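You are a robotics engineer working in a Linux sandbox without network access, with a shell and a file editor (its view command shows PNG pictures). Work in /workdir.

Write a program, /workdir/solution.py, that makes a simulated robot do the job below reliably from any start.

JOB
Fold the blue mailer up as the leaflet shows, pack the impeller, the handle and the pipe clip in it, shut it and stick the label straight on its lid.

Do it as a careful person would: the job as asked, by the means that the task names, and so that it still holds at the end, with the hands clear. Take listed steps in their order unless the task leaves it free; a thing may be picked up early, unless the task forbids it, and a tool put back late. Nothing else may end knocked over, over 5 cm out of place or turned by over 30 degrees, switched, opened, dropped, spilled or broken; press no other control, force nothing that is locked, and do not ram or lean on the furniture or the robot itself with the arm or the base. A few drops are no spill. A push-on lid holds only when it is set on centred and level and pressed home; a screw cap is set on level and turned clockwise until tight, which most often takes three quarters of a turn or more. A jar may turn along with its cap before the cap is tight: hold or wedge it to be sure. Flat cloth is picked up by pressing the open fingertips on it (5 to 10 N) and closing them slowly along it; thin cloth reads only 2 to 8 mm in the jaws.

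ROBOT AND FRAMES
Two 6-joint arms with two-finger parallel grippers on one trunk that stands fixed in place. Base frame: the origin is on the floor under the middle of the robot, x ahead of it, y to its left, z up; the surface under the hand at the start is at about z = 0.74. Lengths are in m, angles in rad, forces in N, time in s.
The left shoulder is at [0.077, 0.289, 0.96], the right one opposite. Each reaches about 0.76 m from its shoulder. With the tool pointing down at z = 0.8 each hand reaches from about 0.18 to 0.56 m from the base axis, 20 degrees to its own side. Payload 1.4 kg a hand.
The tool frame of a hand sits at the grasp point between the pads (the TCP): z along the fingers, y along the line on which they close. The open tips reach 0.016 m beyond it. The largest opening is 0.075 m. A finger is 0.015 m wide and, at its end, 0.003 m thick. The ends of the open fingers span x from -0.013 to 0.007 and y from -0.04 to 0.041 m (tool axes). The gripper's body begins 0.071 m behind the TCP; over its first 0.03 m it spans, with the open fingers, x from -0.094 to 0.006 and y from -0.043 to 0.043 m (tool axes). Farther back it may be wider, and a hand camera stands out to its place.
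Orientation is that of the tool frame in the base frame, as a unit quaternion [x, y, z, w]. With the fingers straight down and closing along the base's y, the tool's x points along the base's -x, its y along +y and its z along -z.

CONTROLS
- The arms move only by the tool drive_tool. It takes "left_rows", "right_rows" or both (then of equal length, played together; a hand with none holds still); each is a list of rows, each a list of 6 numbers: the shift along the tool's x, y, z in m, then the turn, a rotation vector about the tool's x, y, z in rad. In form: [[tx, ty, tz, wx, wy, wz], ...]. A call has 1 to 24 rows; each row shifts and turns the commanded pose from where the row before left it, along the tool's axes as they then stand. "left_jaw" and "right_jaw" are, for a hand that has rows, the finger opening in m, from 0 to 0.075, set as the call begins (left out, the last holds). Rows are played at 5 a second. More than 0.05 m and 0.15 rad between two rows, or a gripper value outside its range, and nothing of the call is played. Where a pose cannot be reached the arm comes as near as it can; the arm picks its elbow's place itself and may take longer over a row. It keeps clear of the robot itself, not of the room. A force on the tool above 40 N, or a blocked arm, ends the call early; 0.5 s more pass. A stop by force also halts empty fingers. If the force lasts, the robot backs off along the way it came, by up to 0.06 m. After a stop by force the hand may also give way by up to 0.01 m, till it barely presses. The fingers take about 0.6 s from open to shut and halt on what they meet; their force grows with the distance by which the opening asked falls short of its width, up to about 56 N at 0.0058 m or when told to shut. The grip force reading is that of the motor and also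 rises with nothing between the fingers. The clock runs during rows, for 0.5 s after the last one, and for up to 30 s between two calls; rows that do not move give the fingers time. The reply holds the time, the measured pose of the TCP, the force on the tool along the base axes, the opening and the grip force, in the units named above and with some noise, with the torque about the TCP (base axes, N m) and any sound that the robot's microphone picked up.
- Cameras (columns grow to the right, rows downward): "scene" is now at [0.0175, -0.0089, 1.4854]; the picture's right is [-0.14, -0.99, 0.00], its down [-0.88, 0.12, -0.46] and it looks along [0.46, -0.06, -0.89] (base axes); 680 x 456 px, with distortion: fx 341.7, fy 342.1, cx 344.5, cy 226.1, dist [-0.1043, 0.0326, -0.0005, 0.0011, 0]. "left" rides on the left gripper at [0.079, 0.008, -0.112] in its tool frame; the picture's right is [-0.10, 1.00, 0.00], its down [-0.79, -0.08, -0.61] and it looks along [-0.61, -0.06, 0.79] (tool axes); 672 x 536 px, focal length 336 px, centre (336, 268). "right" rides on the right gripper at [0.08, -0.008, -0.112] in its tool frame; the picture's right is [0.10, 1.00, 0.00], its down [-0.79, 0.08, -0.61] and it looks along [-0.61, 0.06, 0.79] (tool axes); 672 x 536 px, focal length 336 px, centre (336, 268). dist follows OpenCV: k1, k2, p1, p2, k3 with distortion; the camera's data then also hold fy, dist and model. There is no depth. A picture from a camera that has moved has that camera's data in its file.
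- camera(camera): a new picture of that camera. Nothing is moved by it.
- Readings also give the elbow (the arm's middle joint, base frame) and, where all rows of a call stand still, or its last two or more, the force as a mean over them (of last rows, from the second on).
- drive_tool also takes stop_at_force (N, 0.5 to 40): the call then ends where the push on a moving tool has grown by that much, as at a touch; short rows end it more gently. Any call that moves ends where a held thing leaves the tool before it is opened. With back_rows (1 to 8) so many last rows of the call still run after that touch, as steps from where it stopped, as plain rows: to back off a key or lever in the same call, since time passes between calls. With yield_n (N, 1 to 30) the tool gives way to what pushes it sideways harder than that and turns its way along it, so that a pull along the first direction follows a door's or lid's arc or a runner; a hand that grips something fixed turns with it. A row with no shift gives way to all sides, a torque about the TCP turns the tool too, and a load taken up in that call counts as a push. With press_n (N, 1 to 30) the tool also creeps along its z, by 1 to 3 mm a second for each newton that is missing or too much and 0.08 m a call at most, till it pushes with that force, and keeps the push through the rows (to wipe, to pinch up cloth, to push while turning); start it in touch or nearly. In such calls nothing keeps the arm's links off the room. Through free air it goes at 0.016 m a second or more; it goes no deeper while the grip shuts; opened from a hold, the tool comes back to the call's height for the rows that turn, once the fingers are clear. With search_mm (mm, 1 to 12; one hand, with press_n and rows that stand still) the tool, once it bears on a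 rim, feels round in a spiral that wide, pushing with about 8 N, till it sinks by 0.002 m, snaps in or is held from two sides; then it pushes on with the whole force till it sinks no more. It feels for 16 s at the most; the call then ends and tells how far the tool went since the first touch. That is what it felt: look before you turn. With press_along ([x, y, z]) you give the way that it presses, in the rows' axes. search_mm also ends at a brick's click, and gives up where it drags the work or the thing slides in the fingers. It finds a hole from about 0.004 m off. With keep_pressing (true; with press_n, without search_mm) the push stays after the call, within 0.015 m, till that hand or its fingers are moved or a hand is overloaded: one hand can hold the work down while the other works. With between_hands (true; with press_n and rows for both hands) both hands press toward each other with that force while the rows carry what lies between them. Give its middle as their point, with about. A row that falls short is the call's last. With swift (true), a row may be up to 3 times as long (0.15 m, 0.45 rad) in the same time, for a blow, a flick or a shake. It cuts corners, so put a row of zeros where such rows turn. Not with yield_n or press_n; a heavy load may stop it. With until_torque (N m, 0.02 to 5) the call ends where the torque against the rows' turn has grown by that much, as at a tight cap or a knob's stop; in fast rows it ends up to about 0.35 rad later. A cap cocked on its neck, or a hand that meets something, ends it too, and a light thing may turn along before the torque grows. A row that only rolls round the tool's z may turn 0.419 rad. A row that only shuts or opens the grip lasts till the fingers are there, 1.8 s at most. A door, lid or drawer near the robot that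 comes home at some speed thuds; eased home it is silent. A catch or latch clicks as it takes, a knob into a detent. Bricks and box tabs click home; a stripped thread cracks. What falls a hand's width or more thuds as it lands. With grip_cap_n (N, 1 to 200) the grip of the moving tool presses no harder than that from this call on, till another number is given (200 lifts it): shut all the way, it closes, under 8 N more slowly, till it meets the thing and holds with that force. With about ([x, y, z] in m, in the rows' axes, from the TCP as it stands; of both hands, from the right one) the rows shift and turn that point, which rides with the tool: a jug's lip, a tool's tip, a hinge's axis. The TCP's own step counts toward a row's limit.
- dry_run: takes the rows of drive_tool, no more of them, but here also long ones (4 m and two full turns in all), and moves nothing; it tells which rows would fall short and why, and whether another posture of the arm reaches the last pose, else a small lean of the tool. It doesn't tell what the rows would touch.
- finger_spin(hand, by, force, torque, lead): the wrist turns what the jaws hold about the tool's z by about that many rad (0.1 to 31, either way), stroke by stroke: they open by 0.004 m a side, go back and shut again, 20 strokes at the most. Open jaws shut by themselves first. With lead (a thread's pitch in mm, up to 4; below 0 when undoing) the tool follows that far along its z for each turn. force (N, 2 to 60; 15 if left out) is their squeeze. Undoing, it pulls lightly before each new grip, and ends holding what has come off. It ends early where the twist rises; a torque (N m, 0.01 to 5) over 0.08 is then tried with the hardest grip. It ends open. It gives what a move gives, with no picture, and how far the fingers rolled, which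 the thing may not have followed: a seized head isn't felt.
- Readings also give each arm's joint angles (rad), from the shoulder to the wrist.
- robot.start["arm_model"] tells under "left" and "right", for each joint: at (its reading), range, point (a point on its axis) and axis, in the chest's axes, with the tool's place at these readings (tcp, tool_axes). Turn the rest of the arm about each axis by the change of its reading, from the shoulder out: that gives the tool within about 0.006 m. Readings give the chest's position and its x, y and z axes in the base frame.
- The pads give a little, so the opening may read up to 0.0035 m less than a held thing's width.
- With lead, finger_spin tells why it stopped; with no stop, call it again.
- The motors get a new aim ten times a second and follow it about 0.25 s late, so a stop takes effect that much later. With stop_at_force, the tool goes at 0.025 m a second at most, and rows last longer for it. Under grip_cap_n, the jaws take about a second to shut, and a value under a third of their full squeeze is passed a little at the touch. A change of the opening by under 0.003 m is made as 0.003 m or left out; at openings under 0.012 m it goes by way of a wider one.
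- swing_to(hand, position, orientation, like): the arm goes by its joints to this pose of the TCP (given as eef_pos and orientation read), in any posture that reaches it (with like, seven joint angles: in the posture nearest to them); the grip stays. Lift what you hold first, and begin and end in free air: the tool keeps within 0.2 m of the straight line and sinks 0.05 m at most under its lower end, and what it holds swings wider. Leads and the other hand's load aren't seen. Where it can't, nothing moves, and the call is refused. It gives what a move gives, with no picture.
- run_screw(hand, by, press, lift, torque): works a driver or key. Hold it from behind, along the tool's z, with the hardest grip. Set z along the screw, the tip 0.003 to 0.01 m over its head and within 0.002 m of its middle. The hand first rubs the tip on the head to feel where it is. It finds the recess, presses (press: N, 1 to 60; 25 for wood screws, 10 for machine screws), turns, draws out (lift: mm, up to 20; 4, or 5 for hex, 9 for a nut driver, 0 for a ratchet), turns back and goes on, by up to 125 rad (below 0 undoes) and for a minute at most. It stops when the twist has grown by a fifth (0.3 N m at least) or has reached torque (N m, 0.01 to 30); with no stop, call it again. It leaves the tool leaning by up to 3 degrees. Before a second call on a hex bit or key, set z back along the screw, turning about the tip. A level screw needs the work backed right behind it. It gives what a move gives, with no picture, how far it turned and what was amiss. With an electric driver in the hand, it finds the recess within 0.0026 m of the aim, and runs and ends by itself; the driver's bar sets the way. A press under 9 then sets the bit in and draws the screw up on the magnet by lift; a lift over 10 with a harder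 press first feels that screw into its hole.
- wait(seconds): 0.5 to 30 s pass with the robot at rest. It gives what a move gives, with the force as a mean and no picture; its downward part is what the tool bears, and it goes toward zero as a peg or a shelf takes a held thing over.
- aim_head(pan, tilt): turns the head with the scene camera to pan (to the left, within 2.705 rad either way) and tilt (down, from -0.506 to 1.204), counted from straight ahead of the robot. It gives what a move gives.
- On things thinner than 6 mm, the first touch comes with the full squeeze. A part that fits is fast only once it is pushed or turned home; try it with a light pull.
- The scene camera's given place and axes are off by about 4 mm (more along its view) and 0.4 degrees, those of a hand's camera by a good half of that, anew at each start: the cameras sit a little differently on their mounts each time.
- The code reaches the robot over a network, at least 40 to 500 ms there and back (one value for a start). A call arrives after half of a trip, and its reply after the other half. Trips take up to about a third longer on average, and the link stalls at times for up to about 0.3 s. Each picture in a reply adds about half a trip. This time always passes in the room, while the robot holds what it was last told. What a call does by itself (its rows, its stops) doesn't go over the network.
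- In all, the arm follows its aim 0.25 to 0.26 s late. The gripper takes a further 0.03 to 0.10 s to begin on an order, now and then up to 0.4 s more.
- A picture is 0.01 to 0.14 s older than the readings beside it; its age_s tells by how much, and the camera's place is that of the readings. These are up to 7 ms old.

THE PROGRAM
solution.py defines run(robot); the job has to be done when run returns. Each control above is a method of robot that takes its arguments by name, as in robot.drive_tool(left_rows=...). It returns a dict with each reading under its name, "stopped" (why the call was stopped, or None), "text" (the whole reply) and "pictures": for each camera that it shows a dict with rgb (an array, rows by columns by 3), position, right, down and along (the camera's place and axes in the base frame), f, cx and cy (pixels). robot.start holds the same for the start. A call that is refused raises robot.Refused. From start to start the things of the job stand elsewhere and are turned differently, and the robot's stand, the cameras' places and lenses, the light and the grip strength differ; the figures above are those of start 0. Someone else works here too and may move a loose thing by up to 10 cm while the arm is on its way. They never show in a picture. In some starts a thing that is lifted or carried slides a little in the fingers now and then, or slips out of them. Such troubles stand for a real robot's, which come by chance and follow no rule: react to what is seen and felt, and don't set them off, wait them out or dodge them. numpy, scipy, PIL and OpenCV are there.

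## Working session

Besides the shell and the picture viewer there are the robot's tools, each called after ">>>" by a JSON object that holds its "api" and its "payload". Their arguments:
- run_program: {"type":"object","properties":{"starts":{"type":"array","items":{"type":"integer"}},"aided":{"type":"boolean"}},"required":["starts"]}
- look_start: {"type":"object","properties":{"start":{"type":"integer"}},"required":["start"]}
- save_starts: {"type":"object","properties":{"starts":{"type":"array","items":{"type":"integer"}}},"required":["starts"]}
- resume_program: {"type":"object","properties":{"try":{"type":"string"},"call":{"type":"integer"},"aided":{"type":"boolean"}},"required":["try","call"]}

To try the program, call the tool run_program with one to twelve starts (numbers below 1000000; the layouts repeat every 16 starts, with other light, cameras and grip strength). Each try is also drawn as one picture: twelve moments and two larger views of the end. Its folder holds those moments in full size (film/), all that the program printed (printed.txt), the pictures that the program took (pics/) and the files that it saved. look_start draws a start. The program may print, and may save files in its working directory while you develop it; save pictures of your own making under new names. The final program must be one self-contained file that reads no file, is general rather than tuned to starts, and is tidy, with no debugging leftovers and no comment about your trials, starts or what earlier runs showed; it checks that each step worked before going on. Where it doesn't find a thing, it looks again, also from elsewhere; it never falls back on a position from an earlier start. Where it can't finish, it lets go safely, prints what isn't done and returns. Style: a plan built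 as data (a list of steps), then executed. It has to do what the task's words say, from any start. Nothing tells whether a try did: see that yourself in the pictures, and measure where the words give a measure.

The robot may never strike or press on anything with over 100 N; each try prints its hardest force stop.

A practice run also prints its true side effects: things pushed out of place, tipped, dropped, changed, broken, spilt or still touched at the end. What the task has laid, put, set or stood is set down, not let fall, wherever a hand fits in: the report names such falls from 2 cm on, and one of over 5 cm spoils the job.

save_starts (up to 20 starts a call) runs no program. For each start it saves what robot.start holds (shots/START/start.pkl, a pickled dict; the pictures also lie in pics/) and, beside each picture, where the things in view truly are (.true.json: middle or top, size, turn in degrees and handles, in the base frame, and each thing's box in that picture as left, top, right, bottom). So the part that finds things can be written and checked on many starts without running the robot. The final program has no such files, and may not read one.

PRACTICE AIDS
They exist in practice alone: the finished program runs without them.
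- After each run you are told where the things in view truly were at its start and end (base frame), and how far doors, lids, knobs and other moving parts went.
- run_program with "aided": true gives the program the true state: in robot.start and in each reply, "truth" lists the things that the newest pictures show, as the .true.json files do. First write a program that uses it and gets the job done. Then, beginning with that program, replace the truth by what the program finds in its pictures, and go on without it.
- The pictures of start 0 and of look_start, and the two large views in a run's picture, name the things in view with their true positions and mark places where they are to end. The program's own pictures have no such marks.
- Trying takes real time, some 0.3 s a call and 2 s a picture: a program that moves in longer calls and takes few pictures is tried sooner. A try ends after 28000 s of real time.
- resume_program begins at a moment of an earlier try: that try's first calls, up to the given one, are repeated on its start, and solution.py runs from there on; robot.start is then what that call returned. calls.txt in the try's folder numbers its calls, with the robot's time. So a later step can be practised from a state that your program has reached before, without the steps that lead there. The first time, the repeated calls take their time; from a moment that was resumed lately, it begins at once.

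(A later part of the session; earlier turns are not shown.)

```bash
cd /workdir/src && ls -la . x && wc -l *.py && cat a_geom.py b_arm.py
```

```text
.:
total 152
drwxr-xr-x 3 agent agent  4096 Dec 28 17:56 .
drwxr-xr-x 9 agent agent  4096 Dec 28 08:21 ..
-rw-r--r-- 1 agent agent  2195 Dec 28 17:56 a_geom.py
-rw-r--r-- 1 agent agent  8475 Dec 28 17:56 b_arm.py
-rw-r--r-- 1 agent agent  4471 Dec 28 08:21 c_model.py
-rw-r--r-- 1 agent agent 17357 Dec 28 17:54 d_track.py
-rw-r--r-- 1 agent agent  8414 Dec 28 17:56 d_xfind.py
-rw-r--r-- 1 agent agent  7312 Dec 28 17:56 e_rig.py
-rw-r--r-- 1 agent agent 21096 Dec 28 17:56 f_fold.py
-rw-r--r-- 1 agent agent  4412 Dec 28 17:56 g_shove.py
-rw-r--r-- 1 agent agent  5606 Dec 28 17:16 h_shut.py
-rw-r--r-- 1 agent agent  5927 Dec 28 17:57 i_label.py
-rwxr-xr-x 1 agent agent   690 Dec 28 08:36 mk.py
-rw-r--r-- 1 agent agent  4604 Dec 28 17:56 mock.py
-rwxr-xr-x 1 agent agent  1379 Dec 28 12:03 rect.py
-rwxr-xr-x 1 agent agent  1258 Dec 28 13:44 sh.py
drwxr-xr-x 2 agent agent  4096 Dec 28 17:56 x
-rw-r--r-- 1 agent agent  5108 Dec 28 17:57 z_dev.py

x:
total 60
drwxr-xr-x 2 agent agent 4096 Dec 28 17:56 .
drwxr-xr-x 3 agent agent 4096 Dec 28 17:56 ..
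-rw-r--r-- 1 agent agent 1724 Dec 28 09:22 com.py
-rw-r--r-- 1 agent agent 1648 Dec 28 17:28 l1.py
-rw-r--r-- 1 agent agent 5015 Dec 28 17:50 l2.py
-rw-r--r-- 1 agent agent  552 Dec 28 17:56 l3.py
-rw-r--r-- 1 agent agent 3800 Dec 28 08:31 x1.py
-rw-r--r-- 1 agent agent 2407 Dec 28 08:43 x2.py
-rw-r--r-- 1 agent agent 1915 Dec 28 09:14 x3.py
-rw-r--r-- 1 agent agent  409 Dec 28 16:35 x4.py
-rw-r--r-- 1 agent agent 1475 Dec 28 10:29 x5.py
-rw-r--r-- 1 agent agent 2407 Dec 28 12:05 x6.py
-rw-r--r-- 1 agent agent  542 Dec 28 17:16 x7.py
-rw-r--r-- 1 agent agent  885 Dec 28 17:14 x8.py
   83 a_geom.py
  165 b_arm.py
   93 c_model.py
  345 d_track.py
  163 d_xfind.py
  149 e_rig.py
  460 f_fold.py
   91 g_shove.py
  118 h_shut.py
  114 i_label.py
    9 mk.py
   65 mock.py
   16 rect.py
   19 sh.py
   73 z_dev.py
 1963 total
"""Fold the blue mailer, pack the three parts, shut it and stick the label on its lid."""
from functools import partial
from itertools import product

import cv2
import numpy as np
from scipy.ndimage import map_coordinates
from scipy.spatial.distance import cdist
from scipy.spatial.transform import Rotation

DEG = np.pi / 180
MM = 0.001
TABLE = 0.74
UP = np.array([0, 0, 1.0])
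HANDS = ("left", "right")
SIGN = {"left": 1, "right": -1}
OTHER = {"left": "right", "right": "left"}


class Trouble(Exception):
    """A step did not go as it should."""


class Slipped(Trouble):
    """Something left the fingers during a move."""


# ---------------------------------------------------------------- poses

def turn(vector):
    return cv2.Rodrigues(np.array(vector, float))[0]


def turn_of(matrix):
    return Rotation.from_matrix(matrix[:3, :3]).as_rotvec()


def about(axis, degrees):
    return turn(np.eye(3)["xyz".index(axis)] * degrees * DEG)


def pose(place=(0, 0, 0), axes=np.eye(3)):
    out = np.eye(4)
    out[:3, :3], out[:3, 3] = axes, place
    return out


def inverse(m):
    return pose(-m[:3, :3].T @ m[:3, 3], m[:3, :3].T)


def carry(m, points):
    return points @ m[:3, :3].T + m[:3, 3]


def pivot(point, vector):
    return pose(point, turn(vector)) @ pose(-point)


def aim(hand, heading=0, lean=0, side=0):
    """Tool axes, mirrored for the left hand. At zero the fingers point down and close along y.

    heading turns the hand inward, lean points the fingers along the heading, side points them
    across it (inward at heading 0). Degrees."""
    s = -SIGN[hand]
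    return about("z", s * heading) @ about("x", s * side) @ about("y", -lean) @ np.diag([-1.0, 1, -1])


def between(a, b, step, swing):
    """Poses from a (left out) to b, at most step metres and swing radians apart."""
    shift, spin = b[:3, 3] - a[:3, 3], turn_of(a[:3, :3].T @ b[:3, :3])
    n = int(max(1, np.ceil(np.linalg.norm(shift) / step), np.ceil(np.linalg.norm(spin) / swing)))
    return [pose(a[:3, 3] + shift * k / n, a[:3, :3] @ turn(spin * k / n)) for k in range(1, n + 1)]


def sin(degrees):
    return np.sin(degrees * DEG)


def cos(degrees):
    return np.cos(degrees * DEG)


# ---------------------------------------------------------------- arms

JOINTS = [0, 1, 3, 4, 5, 6]
CHEST = np.array([0, 0, 0.96])
TIP = pose((0.002, 0, 0.016))
PALM = pose((0.006, 0, -0.068))
STIFFNESS = np.array([80, 80, 80, 10, 10, 10.0])
LAG_UP = np.array([5.7, 15, 12, 8, 9.5, 11.5]) * 1e-3
LAG_DOWN = np.array([-5.7, -21, -14, -13, -10.5, -10.5]) * 1e-3
MOST_GIVE = 0.135
STRAIGHT_ELBOW = 0.3
LEVER = np.array([0.35, 0.4, 0.4, 0.24, 0.18, 0.05])
FINGER = ((0.017, (-0.004, 0.008), (0, 0.004)), (-0.055, (-0.094, 0.009), (0, 0.025)))
HAND = np.array([(x, y, -0.078, 0.013) for x in (-0.083, -0.057, -0.031, -0.005) for y in (-0.032, 0, 0.032)]
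                + [(-0.044, 0, -0.115, 0.032), (0.085, 0, -0.122, 0.033), (0.03, 0, -0.125, 0.015)])
PLINTH = np.array([0.16, 0.848])


class Arm:
    """Kinematics of one arm, and the commands that make up for its soft, rubbing joints."""

    def __init__(self, hand, start):
        model = start["arm_model"][hand]
        self.hand = hand
        self.home = np.array(model["at"])[JOINTS]
        self.limits = np.array(model["range"])[JOINTS]
        self.limits[2, 0] = STRAIGHT_ELBOW
        self.points = np.array(model["point"])[JOINTS] + CHEST
        self.axes = np.array(model["axis"])[JOINTS]
        self.axes /= np.linalg.norm(self.axes, axis=1)[:, None]
        u, _, v = np.linalg.svd(np.array(model["tool_axes"]).T)
        self.tool = pose(np.array(model["tcp"]) + CHEST, u @ v)
        self.offset = np.zeros(6)
        self.lag_up, self.lag_down = LAG_UP.copy(), LAG_DOWN.copy()
        self.read(start)
        self.resync()

    def resync(self):
        self.sent, self.wanted = self.q.copy(), self.q.copy()
        self.way, self.load = np.zeros(6), np.zeros(6)

    def chain(self, q):
        """The TCP's pose, and a point and the axis of each joint."""
        m, points, axes = np.eye(4), [], []
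        for point, axis, angle in zip(self.points, self.axes, q - self.home):
            points.append(carry(m, point))
            axes.append(m[:3, :3] @ axis)
            m = m @ pivot(point, axis * angle)
        return m @ self.tool, np.array(points), np.array(axes)

    def jacobian(self, q, at=np.eye(4)):
        m, points, axes = self.chain(q)
        m = m @ at
        return m, np.vstack([np.cross(axes, m[:3, 3] - points).T, axes.T])

    def read(self, reply):
        q = np.array(reply[self.hand + "_joint angles"])[JOINTS]
        m, jac = self.jacobian(q)
        miss = reply[self.hand + "_eef_pos"] - m[:3, 3]
        self.q = q + jac[:3].T @ np.linalg.solve(jac[:3] @ jac[:3].T + 0.03 * np.eye(3), miss)
        self.force = np.array(reply[self.hand + "_force"])
        self.jaw = reply[self.hand + "_gripper_width"]
        self.squeeze = reply[self.hand + "_grasp_force"]

    @property
    def tip(self):
        """Where the fingertips truly are."""
        return self.chain(self.q + self.offset)[0] @ TIP

    @property
    def goal(self):
        """Where the fingertips were last meant to be."""
        return self.chain(self.wanted + self.offset)[0] @ TIP

    def solve(self, target, q):
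        """Joint readings near q that put the fingertips at target, or None. At a joint's end the tool leans a little."""
        low, high = (self.limits + [0.06, -0.06]).T
        for k in range(50):
            weight = np.repeat([1, 0.2 if k < 12 else 0.015], 3)
            m, jac = self.jacobian(q + self.offset, TIP)
            miss = np.r_[target[:3, 3] - m[:3, 3], turn_of(target[:3, :3] @ m[:3, :3].T)]
            if np.linalg.norm(weight * miss) < 3e-5 and k < 12:
                return q
            jac, free = weight[:, None] * jac, np.ones(6)
            for _ in range(2):
                step = np.linalg.solve((jac * free).T @ (jac * free) + 1e-5 * np.eye(6), (jac * free).T @ (weight * miss))
                free *= ~(((q <= low) & (step < 0)) | ((q >= high) & (step > 0)))
            if k > 12 and np.abs(step).max() < 1e-3:
                break
            q = np.clip(q + step * min(1, 0.4 / np.abs(step).max()), low, high)
        return q if np.linalg.norm(miss[:3]) < 1.5 * MM and np.linalg.norm(miss[3:]) < 16 * DEG else None

    def posture(self, target, q=None):
        """Joint readings that put the fingertips exactly at target, found from q or else from scratch, or None."""
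        out = target[:3, 3] - self.points[0]
        guesses = [(-SIGN[self.hand] * np.arctan2(out[1], out[0]), 0.5, 1.5, 1.0, 1.57, roll) for roll in (0, 1.4, -1.4)]
        weight = np.repeat([1, 0.2], 3)
        for q in np.array(guesses if q is None else [q]):
            last = np.inf
            for k in range(25):
                m, jac = self.jacobian(q + self.offset, TIP)
                miss, jac = weight * np.r_[(target - m)[:3, 3], turn_of(target @ inverse(m))], weight[:, None] * jac
                if np.linalg.norm(miss) < 3e-4:
                    return q
                if k > 4 and np.linalg.norm(miss) > 0.9 * last:
                    break
                step, last = np.linalg.solve(jac.T @ jac + 1e-4 * np.eye(6), jac.T @ miss), np.linalg.norm(miss)
                q = np.clip(q + step * min(1, 0.6 / np.abs(step).max()), *(self.limits + [0.06, -0.06]).T)
        return None

    def commands(self, path, forces, contact=TIP):
        """Joint commands that take the fingertips along the path while the hand pushes with the given forces."""
        q, way, out = self.wanted, self.way, []
        for target, force in zip(path, forces):
            before, q = q, self.solve(target, q)
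            if q is None:
                raise Trouble(f"the {self.hand} hand can't reach {np.round(target[:3, 3], 3).tolist()}")
            way = np.where(np.abs(q - before) > 4e-4, np.sign(q - before), way)
            lag = (self.lag_up * (1 + way) + self.lag_down * (1 - way)) / 2
            jac = self.jacobian(q, contact)[1][:3]
            load = jac.T @ force / STIFFNESS
            load /= max(1, np.linalg.norm(jac @ load) / MOST_GIVE)
            out.append(np.clip(q + lag + load, *(self.limits + [0.02, -0.02]).T))
        self.wanted, self.way, self.load = q, way, load
        return out

    def learn(self, before):
        """Note how far each joint trailed, and turn back those that ran too far."""
        lag, miss = self.sent - self.load - self.q, self.wanted - self.q
        slid = (miss * self.way > 0) | ((self.q - before) * self.way > 0.0015)
        up = np.clip(lag, LAG_UP - 0.012, LAG_UP + 0.015)
        down = np.clip(lag, LAG_DOWN - 0.015, LAG_DOWN + 0.012)
        self.lag_up = np.where(slid & (self.way > 0), up, self.lag_up)
        self.lag_down = np.where(slid & (self.way < 0), down, self.lag_down)
        self.way = np.where(np.abs(miss) * LEVER > 0.0004, np.sign(miss), self.way)

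    def step(self, a, b):
        m = inverse(self.chain(a)[0]) @ self.chain(b)[0]
        return np.r_[m[:3, 3], turn_of(m)]

    def balls(self, q, jaw):
        """Middles and radii of balls that stand for the arm and the hand, but for the fingertips."""
        m, points, axes = self.chain(q + self.offset)
        fingers = [(0.004 - k * 1.25 * d, s * (jaw / 2 + 0.2 * d), 0.016 - d, 0.003 + 0.07 * d)
                   for d in (0.025, 0.04, 0.055, 0.07) for k in (0, 0.33, 0.67, 1) for s in (1, -1)]
        hand = np.vstack([fingers, HAND])
        links = [np.linspace(a, b, n) for a, b, n in zip(points[1:], points[2:], (6, 8, 3, 3))]
        links = np.vstack(links + [points[k] + np.outer((1, -1), axes[k]) * 0.027 for k in (3, 4)])
        return np.vstack([carry(m, hand[:, :3]), links]), np.r_[hand[:, 3], np.full(len(links), 0.037)]

    def hulls(self):
        """Corner points of the convex parts of the hand and the arm."""
        m, points, _ = self.chain(self.q + self.offset)
        parts = [[(x, s * (self.jaw / 2 + y), z) for z, xs, ys in FINGER for x in xs for y in ys] for s in (1, -1)]
        half = max(0.046, self.jaw / 2 + 0.026)
        parts.append([(x, y, z) for x in (-0.094, 0.01) for y in (-half, half) for z in (-0.1, -0.053)])
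        parts = [carry(m, np.array(part)) for part in parts]
        ball = np.array([(x, y, z) for x in (-1, 1) for y in (-1, 1) for z in (-1, 1)]) * 0.033
        ends = [carry(m, np.array([-0.044, 0, -0.1])), *points[:0:-1]]
        parts += [np.vstack([a + ball, b + ball]) for a, b in zip(ends, ends[1:])]
        lens = carry(m, np.array([0.085, 0, -0.12]))
        return parts, np.vstack([lens + 0.7 * ball, ends[0] + 0.5 * ball])
```

```bash
cd /workdir/src && cat c_model.py d_track.py
```

```text
# ---------------------------------------------------------------- the mailer

CARD = 3 * MM


def die_line():
    """Each panel of the flat blank: parent, a point and the axis of its crease, outline.

    Millimetres; x runs from the front wall to the lid, y to the left. The outline begins with the
    crease to the parent."""
    panels = {
        "base": (None, None, None, [(-56.5, -88.4), (56.5, -88.4), (56.5, 88.4), (-56.5, 88.4)]),
        "front": ("base", (-56.5, 0), (0, 1), [(-56.5, -85), (-56.5, 85), (-124, 85), (-124, -85)]),
        "back": ("base", (56.5, 0), (0, -1), [(56.5, 85), (56.5, -85), (124.5, -85), (124.5, 85)]),
        "lid": ("back", (124.5, 0), (0, -1), [(124.5, 77.5), (124.5, -77.5), (234.3, -77.5), (234.3, 77.5)]),
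        "tuck": ("lid", (234.3, 0), (0, -1), [(234.3, 72.6), (234.3, -72.6), (276, -72.6), (290, -66.7),
                                              (295.8, -52.6), (295.8, 52.6), (290, 66.7), (276, 72.6)]),
    }
    ear = [(60, 85), (121, 85), (121, 111), (106, 137), (60, 137)]
    sided = {
        "outer": ("base", [(-58, 88.4), (58, 88.4), (58, 156.5), (-58, 156.5)]),
        "top": ("{} outer", [(-54, 156.5), (54, 156.5), (54, 163.2), (-54, 163.2)]),
        "inner": ("{} top", [(-53.7, 163.2), (53.7, 163.2), (51, 228.5), (-51, 228.5)]),
        "front ear": ("front", [(-x, y) for x, y in ear]),
        "back ear": ("back", ear),
        "wing": ("lid", [(126, 77.5), (226.6, 77.5), (207, 135.7), (172, 135.7), (153, 122), (137, 102)]),
    }
    for side, s in SIGN.items():
        for name, (parent, outline) in sided.items():
            panels[f"{side} {name}"] = (parent.format(side), (0, s * outline[0][1]), (s, 0),
                                        [(x, s * y) for x, y in outline])
    return panels


class Panel:
    def __init__(self, name, parent, point, axis, outline):
        self.name, self.parent = name, parent
        if parent:
            self.point, self.axis = np.r_[point, 0] * MM, np.r_[axis, 0.0]
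        self.corners = np.c_[outline, np.zeros(len(outline))] * MM
        sides = np.roll(self.corners, -1, 0) - self.corners
        self.normals = np.cross(sides, (0, 0, 1)) / np.linalg.norm(sides, axis=1)[:, None]
        self.normals *= np.sign((self.corners[0] - self.corners.mean(0)) @ self.normals[0])
        self.reach = (self.normals * self.corners).sum(1)
        rim = []
        for k, (corner, side) in enumerate(zip(self.corners, sides)):
            n = max(1, int(np.linalg.norm(side) / 0.004))
            rim += [(*(corner + side * (i + 0.5) / n), *self.normals[k]) for i in range(n)]
        self.rim = np.array(rim)


PANELS = {name: Panel(name, *data) for name, data in die_line().items()}
CREASES = list(PANELS)[1:]


def rim_points():
    """Points along all outlines: place, outward normal, panel, whether the card is cut there."""
    rim = np.vstack([p.rim for p in PANELS.values()])
    owner = np.concatenate([np.full(len(p.rim), k) for k, p in enumerate(PANELS.values())])
    beyond = rim[:, :3] + rim[:, 3:] * 0.5 * MM
    cut = ~np.any([(beyond @ p.normals.T < p.reach).all(1) for p in PANELS.values()], 0)
    keep = ~((rim[:, 0] < -0.12) & (np.abs(rim[:, 1]) < 0.013))
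    keep &= ~((np.abs(rim[:, 1]) > 0.228) & (np.abs(np.abs(rim[:, 0]) - 0.029) < 0.012))
    return rim[keep, :3], rim[keep, 3:], owner[keep], cut[keep]


def hangs_on(name, crease):
    return name is not None and (name == crease or hangs_on(PANELS[name].parent, crease))


RIM, RIM_OUT, RIM_PANEL, RIM_CUT = rim_points()
RIM_MOVED = np.array([[hangs_on(name, crease) for crease in CREASES] for name in PANELS])[RIM_PANEL]


def panel_poses(frame, angles):
    poses = {"base": frame @ pose((0, 0, CARD / 2))}
    for name, angle in zip(CREASES, angles):
        panel = PANELS[name]
        poses[name] = poses[panel.parent] @ pivot(panel.point, panel.axis * angle)
    return poses


def first_hit(poses, eye, points):
    """Where the rays from the eye through the points first meet the card (1 is at the point)."""
    nearest = np.full(len(points), np.inf)
    for name, m in poses.items():
        panel, origin, rays = PANELS[name], (eye - m[:3, 3]) @ m[:3, :3], (points - eye) @ m[:3, :3]
        t = (np.copysign(CARD / 2, origin[2]) - origin[2]) / (rays[:, 2] + 1e-12)
        inside = ((origin + t[:, None] * rays) @ panel.normals.T < panel.reach).all(1) & (t > 0)
        nearest = np.where(inside, np.minimum(nearest, t), nearest)
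    return nearest


# ---------------------------------------------------------------- seeing

class View:
    """A picture with its lens, its colours evened out, and the camera's pose."""

    def __init__(self, name, picture):
        self.name = name
        self.focus = np.array([picture["f"], picture.get("fy", picture["f"])])
        self.centre = np.array([picture["cx"], picture["cy"]])
        self.dist = np.array(picture.get("dist", np.zeros(5)))
        axes = np.c_[picture["right"], picture["down"], picture["along"]]
        self.told = pose(picture["position"], Rotation.from_matrix(axes).as_matrix())
        self.pose = self.told
        rgb = cv2.GaussianBlur(np.asarray(picture["rgb"]).astype(np.float32), (0, 0), 0.6)
        spread = (rgb.max(2) - rgb.min(2)) / (rgb.max(2) + 1)
        grey = rgb[(spread < 0.3) & (rgb.mean(2) > 70)]
        white = np.median(grey / grey.mean(1)[:, None], 0) if len(grey) > 2000 else np.ones(3)
        self.rgb = rgb / white.astype(np.float32)
        self.blue = self.rgb[..., 2] - self.rgb[..., 0]
        self.tint = self.blue / (self.rgb[..., 2] + self.rgb[..., 0] + 20)
        self.hidden = np.zeros(self.blue.shape, np.uint8)

    @property
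    def eye(self):
        return self.pose[:3, 3]

    def depth(self, points):
        return (points - self.eye) @ self.pose[:3, 2]

    def project(self, points):
        local = (points - self.eye) @ self.pose[:3, :3]
        x, y = (local[:, :2] / np.maximum(local[:, 2:], 0.005)).T
        k1, k2, p1, p2, k3 = self.dist
        r = np.minimum(x * x + y * y, 2.0)
        gain = 1 + k1 * r + k2 * r * r + k3 * r ** 3
        flat = np.c_[x * gain + 2 * p1 * x * y + p2 * (r + 2 * x * x),
                     y * gain + p1 * (r + 2 * y * y) + 2 * p2 * x * y]
        return flat * self.focus + self.centre

    def hide(self, hulls):
        """Mark what the robot's own parts cover."""
        self.hidden[:] = 0
        for corners in hulls:
            corners = corners[self.depth(corners) > 0.015]
            if len(corners) > 2:
                outline = cv2.convexHull(np.clip(self.project(corners), -9000, 9000).astype(np.int32))
                cv2.fillConvexPoly(self.hidden, outline, 1)
        self.hidden = cv2.dilate(self.hidden, np.ones((7, 7), np.uint8))

    def weigh(self):
        """A coarse map: 1 where the picture is blue, -1 where it isn't, 0 where it can't tell."""
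        self.shrink = 4 if self.name in HANDS else 2
        evidence = np.clip((self.tint - 0.17) / 0.08, -1, 1) * (1 - self.hidden)
        evidence[(evidence < 0) & (self.rgb.max(2) < 45)] = 0
        self.evidence = cv2.resize(evidence, None, fx=1 / self.shrink, fy=1 / self.shrink, interpolation=cv2.INTER_AREA)

    def paint(self, mask, corners):
        """Add a convex polygon to a mask of the coarse map's size."""
        depth = self.depth(corners) - 0.02
        if depth.min() < 0:
            after, beyond = np.roll(corners, -1, 0), np.roll(depth, -1)
            cuts = corners + (after - corners) * (depth / (depth - beyond + 1e-12))[:, None]
            corners = np.stack([corners, cuts], 1)[np.c_[depth >= 0, depth * beyond < 0]]
        if len(corners) > 2:
            pixels = (self.project(corners) + 0.5) / self.shrink - 0.5
            cv2.fillConvexPoly(mask, np.round(pixels * 8).astype(np.int32), 1, shift=3)

    def sample(self, image, pixels, outside=0.0, order=1):
        return map_coordinates(image, [pixels[..., 1], pixels[..., 0]], order=order, cval=outside)

    def covered(self, pixels):
        return self.sample(self.hidden, pixels, 1, 0) > 0

    def blue_ends(self, pixels, normals, radius):
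        """How far along each normal the blue ends, the nearest such place within radius, or nan."""
        steps = np.arange(-np.ceil(radius.max()) - 3, np.ceil(radius.max()) + 3.1, 0.5)
        line = pixels[:, None] + normals[:, None] * steps[None, :, None]
        blue, tint, covered = self.sample(self.blue, line), self.sample(self.tint, line), self.covered(line)
        n = len(steps)

        def at(values, k):
            return values[:, 6 + k:n - 6 + k]

        inside = (at(blue, -3) + at(blue, -5)) / 2
        good = (at(tint, -4) > 0.22) & (at(tint, -6) > 0.22) & ~at(covered, -4) & ~at(covered, 4)
        good &= np.minimum(at(tint, 2), at(tint, 4)) < 0.55 * at(tint, -5)
        good &= np.minimum(at(blue, 2), at(blue, 4)) < 0.5 * inside
        slope = [at(blue, k - 1) - at(blue, k + 1) for k in (-1, 0, 1)]
        good &= (slope[1] >= slope[0]) & (slope[1] > slope[2]) & (slope[1] > 0.17 * inside)
        found = steps[6:-6] + 0.25 * (slope[0] - slope[2]) / np.minimum(slope[0] - 2 * slope[1] + slope[2], -1e-3)
        found = np.where(good & (np.abs(steps[6:-6]) <= radius[:, None]), found, np.inf)
        best = found[np.arange(len(found)), np.abs(found).argmin(1)]
        return np.where(np.isfinite(best), best, np.nan)


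PLACE = np.arange(3)
ANGLE = {name: 3 + k for k, name in enumerate(CREASES)}
OFFSET = {hand: 3 + len(CREASES) + 6 * k + np.arange(6) for k, hand in enumerate(HANDS)}
MOUNT = {name: 15 + len(CREASES) + 6 * k + np.arange(6) for k, name in enumerate(HANDS + ("scene",))}
PLAY = np.array([6, 5, 7, 6, 4, 4]) * 1e-3


class Tracker:
    """A Kalman filter over the mailer's place and creases and the errors of arms and cameras.

    It fits the outlines of the panels to the edges of the blue in a picture."""

    def __init__(self, arms):
        self.arms = arms
        sigma = np.full(MOUNT["scene"][-1] + 1, 0.3 * DEG)
        for hand in HANDS:
            sigma[OFFSET[hand]] = 0.02, 0.025, 0.025, 0.025, 0.035, 0.04
            sigma[MOUNT[hand]] = [0.002] * 3 + [0.25 * DEG] * 3
        sigma[MOUNT["scene"]] = [0.003, 0.003, 0.005] + [0.35 * DEG] * 3
        self.x, self.cov = np.zeros(len(sigma)), np.diag(sigma ** 2)
        self.seen_at = {hand: (arms[hand].q, arms[hand].load) for hand in HANDS}
        self.holder = self.held_at = None

    @property
    def frame(self):
        return pose((*self.x[:2], TABLE), turn((0, 0, self.x[2])))

    @property
    def poses(self):
        return panel_poses(self.frame, self.x[3:3 + len(CREASES)])

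    def posed(self, name, *degrees):
        """The pose that a panel would have with its crease, and those of its forebears, at these angles."""
        angles, crease = self.x[3:3 + len(CREASES)].copy(), name
        for value in degrees:
            angles[CREASES.index(crease)], crease = value * DEG, PANELS[crease].parent
        return panel_poses(self.frame, angles)[name]

    def distance(self, points, frame=None):
        """How far points are from the card, with the mailer as it lies or in another frame."""
        gaps = []
        for name, m in panel_poses(self.frame if frame is None else frame, self.x[3:3 + len(CREASES)]).items():
            local = carry(inverse(m), points)
            beside = np.maximum((local @ PANELS[name].normals.T - PANELS[name].reach).max(1), 0)
            gaps.append(np.hypot(beside, local[:, 2]))
        return np.min(gaps, 0) - CARD / 2

    def angle(self, name):
        return self.x[ANGLE[name]] / DEG

    def doubt(self, name):
        return np.sqrt(self.cov[ANGLE[name], ANGLE[name]]) / DEG

    def loosen(self, index, sigma):
        self.cov[index, index] += np.square(sigma)

    def expect(self, name, degrees, within):
        k = ANGLE[name]
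        self.cov[k, :] = self.cov[:, k] = 0
        self.x[k], self.cov[k, k] = degrees * DEG, (within * DEG) ** 2

    def shaken(self, mm, degrees):
        self.loosen(PLACE, (mm * MM, mm * MM, degrees * DEG))

    def ride(self, hand):
        """From now on the mailer moves with this hand, or with none."""
        self.holder, self.held_at = hand, hand and self.arms[hand].q

    def follow_holder(self):
        if self.holder:
            arm = self.arms[self.holder]
            before, now = (arm.chain(q + arm.offset)[0] for q in (self.held_at, arm.q))
            spin = turn_of(now[:3, :3] @ before[:3, :3].T)[2]
            self.x[:2] = (now[:3, 3] + turn((0, 0, spin)) @ (self.frame - before)[:3, 3])[:2]
            self.x[2] += spin
            self.held_at = arm.q

    def place_camera(self, view):
        """Put the view where the camera truly is; returns the axes and points of the arm's joints."""
        mount = self.x[MOUNT[view.name]]
        view.pose = view.told @ pose(mount[:3], turn(mount[3:]))
        for hand, arm in self.arms.items():
            arm.offset = self.x[OFFSET[hand]]
        if view.name in HANDS:
            arm = self.arms[view.name]
            true, points, axes = arm.chain(arm.q + arm.offset)
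            view.pose = true @ inverse(arm.chain(arm.q)[0]) @ view.pose
            return axes, points

    def prepare(self, view):
        if view.name in HANDS:
            arm, (q, load) = self.arms[view.name], self.seen_at[view.name]
            self.loosen(OFFSET[view.name], PLAY * min(1.3, 0.15 + np.linalg.norm(arm.q - q) / 0.5))
            self.loosen(OFFSET[view.name], np.minimum(0.012, 0.25 * np.abs(arm.load - load)))
            self.seen_at[view.name] = arm.q, arm.load
        self.place_camera(view)
        hulls = []
        for hand, arm in self.arms.items():
            parts, camera = arm.hulls()
            hulls += parts[:3] if hand == view.name else parts + [camera]
        view.hide(hulls)
        view.weigh()

    def outline(self, view, wanted=slice(None)):
        """The rim points that should show as edges: index, place, pixel, normal, pixels per metre."""
        poses = self.poses
        index = np.arange(len(RIM))[wanted]
        m = np.array(list(poses.values()))[RIM_PANEL[index]]
        points = np.einsum("nij,nj->ni", m[:, :3, :3], RIM[index]) + m[:, :3, 3]
        out, face = np.einsum("nij,nj->ni", m[:, :3, :3], RIM_OUT[index]), m[:, :3, 2]
        sight = view.eye - points
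        far = np.linalg.norm(sight, axis=1)
        sight /= far[:, None]
        facing = (face * sight).sum(1)
        points = points + face * np.sign(facing)[:, None] * CARD / 2
        across = np.cross(np.cross(out, face), sight)
        across *= (np.sign((across * out).sum(1)) / (np.linalg.norm(across, axis=1) + 1e-9))[:, None]
        pixels = view.project(points)
        along = view.project(points + np.cross(out, face) * MM) - pixels
        normals = along[:, ::-1] * (1, -1) / (np.linalg.norm(along, axis=1)[:, None] + 1e-9)
        scale = ((view.project(points + across * MM) - pixels) * normals).sum(1) / MM
        normals *= np.sign(scale)[:, None]
        scale = np.abs(scale)
        gap = across * (3 / (scale + 1e-9))[:, None]
        ok = (view.depth(points) > 0.03) & (np.abs(facing) > 0.12) & ~view.covered(pixels)
        ok &= np.abs(first_hit(poses, view.eye, points - gap) - 1) * far < 0.001 + 5 / (scale * np.abs(facing) + 1e-9)
        behind = first_hit(poses, view.eye, points + gap)
        ok &= np.isinf(behind) | (RIM_CUT[index] & ((out * sight).sum(1) * CARD * scale > 1.2) & (behind > 1))
        return index[ok], points[ok], pixels[ok], normals[ok], (across * scale[:, None])[ok]

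    def slopes(self, view, index, points, gain):
        """How each edge moves in the picture with each unknown."""
        moment = np.cross(points, gain)

        def turning(axes, pivots):
            return moment @ axes.T + gain @ np.cross(pivots, axes).T

        poses, jac = self.poses, np.zeros((len(index), len(self.x)))
        jac[:, :2] = gain[:, :2]
        jac[:, 2:3] = turning(np.array([[0, 0, 1.0]]), self.frame[:3, 3])
        axes = np.array([poses[n][:3, :3] @ PANELS[n].axis for n in CREASES])
        pivots = np.array([carry(poses[n], PANELS[n].point) for n in CREASES])
        jac[:, 3:3 + len(CREASES)] = turning(axes, pivots) * RIM_MOVED[index]
        if view.name in HANDS:
            jac[:, OFFSET[view.name]] = -turning(*self.place_camera(view))
        jac[:, MOUNT[view.name]] = -np.c_[gain @ view.pose[:3, :3], turning(view.pose[:3, :3].T, view.eye)]
        return jac

    def fit(self, view, wanted=slice(None), rounds=9):
        """Update from one picture. Returns, for the rim points in view, their index and whether they match."""
        start, prior = self.x.copy(), np.linalg.inv(self.cov)
        information = prior
        for k in range(rounds):
            self.place_camera(view)
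            index, points, pixels, normals, gain = self.outline(view, wanted)
            if len(index) < 8:
                return index, np.zeros(len(index), bool)
            jac, scale = self.slopes(view, index, points, gain), np.linalg.norm(gain, axis=1)
            noise = np.hypot(0.5, scale * np.where(RIM_CUT[index], 0.5, 1.2) * MM)
            spread = np.sqrt(((jac @ self.cov) * jac).sum(1)) * 0.6 ** k
            miss = view.blue_ends(pixels, normals, np.clip(3 * spread, 1.5 + 2 * noise, 45))
            ok = np.isfinite(miss)
            step, loose = np.zeros(len(start)), np.hypot(noise, 0.6 * spread)[ok]
            for _ in range(4):
                weight = 0.25 / noise[ok] ** 2 / (1 + ((miss[ok] - jac[ok] @ step) / loose) ** 2) ** 2
                weight *= (noise[ok] / loose) ** 1
                information = prior + jac[ok].T @ (weight[:, None] * jac[ok])
                step = np.linalg.solve(information, jac[ok].T @ (weight * miss[ok]) + prior @ (start - self.x))
            self.x = self.x + step
        self.cov = np.linalg.inv(information)
        self.place_camera(view)
        return index, np.abs(np.nan_to_num(miss, nan=99)) < 0.7 + 1.5 * noise

    def overlap(self, view, k=None, steps=(0,)):
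        """How well the panels cover the blue and nothing else, with unknown k changed by each of the steps."""
        poses, still = self.poses, np.zeros(view.evidence.shape, np.uint8)
        corners = {name: carry(m, PANELS[name].corners) for name, m in poses.items()}
        crease = CREASES[k - 3] if k is not None and k > 2 else None
        moving = [name for name in PANELS if crease is None or hangs_on(name, crease)]
        for name in PANELS.keys() - moving:
            view.paint(still, corners[name])
        scores = []
        for step in steps:
            if crease:
                panel = PANELS[crease]
                change = pivot(carry(poses[crease], panel.point), poses[crease][:3, :3] @ panel.axis * step)
            else:
                change = pivot(self.frame[:3, 3], (0, 0, step)) if k == 2 else pose(np.eye(3)[k or 0] * step)
            mask = still.copy()
            for name in moving:
                view.paint(mask, carry(change, corners[name]))
            scores.append(cv2.sumElems(view.evidence * mask)[0])
        return np.array(scores)

    def surprise(self, view):
        """The one change of the place or of a crease that explains the blue best: gain, unknown, new value."""
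        options = []
        for k in range(3 + len(CREASES)):
            if k < 2:
                steps = np.array([-25, -16, -10, -5, 5, 10, 16, 25]) * MM
            elif k == 2:
                steps = np.array([-9, -5, -2.5, 2.5, 5, 9]) * DEG
            else:
                steps = np.array([-100, -80, -60, -45, -33, -24, -16, -10, -5, 5, 10, 16, 24, 33, 45, 60, 80]) * DEG
                steps = steps[np.abs(self.x[k] + steps - 66 * DEG) < 80 * DEG]
            scores = self.overlap(view, k, np.r_[0, steps])
            gains = scores[1:] - scores[0] - 8 * np.log1p(steps ** 2 / self.cov[k, k]) - 10 * np.abs(steps)
            options.append((gains.max(), k, self.x[k] + steps[gains.argmax()]))
        return max(options)

    def update(self, view):
        """Update from one picture, giving up beliefs that it plainly contradicts. Returns as fit does."""
        start, cov = self.x.copy(), self.cov.copy()
        result = self.fit(view)
        for _ in range(4):
            gain, k, value = self.surprise(view)
            if gain < 0:
                break
            kept, score = (self.x, self.cov), self.overlap(view)[0] + result[1].sum()
            start[k], cov[k, :], cov[:, k] = value, 0, 0
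            cov[k, k] = (4 * MM if k < 2 else 2 * DEG if k == 2 else 5 * DEG) ** 2
            self.x, self.cov = start.copy(), cov.copy()
            other = self.fit(view)
            if self.overlap(view)[0] + other[1].sum() < score + 20:
                self.x, self.cov = kept
                self.place_camera(view)
                break
            result = other
        return result

    def find(self, view, name, low, high):
        """Search a crease's angle between two bounds; returns how many points of its outline show."""
        moved = RIM_MOVED[:, CREASES.index(name)]
        before, scores = self.angle(name), {}
        self.fit(view, ~moved, 6)
        for degrees in np.arange(low, high + 1, 1.5):
            self.x[ANGLE[name]] = degrees * DEG
            index, _, pixels, normals, gain = self.outline(view, moved)
            if len(index):
                radius = 1.5 + 2.5 * MM * np.linalg.norm(gain, axis=1)
                near = np.nan_to_num(1 - (view.blue_ends(pixels, normals, radius) / radius) ** 2)
                scores[degrees] = (near - 0.25).sum()
        if not scores or max(scores.values()) < 3:
            self.expect(name, before, (high - low) / 4)
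            return 0
        self.expect(name, max(scores, key=scores.get), 3)
        index, match = self.fit(view)
        return int(match[moved[index]].sum())
```

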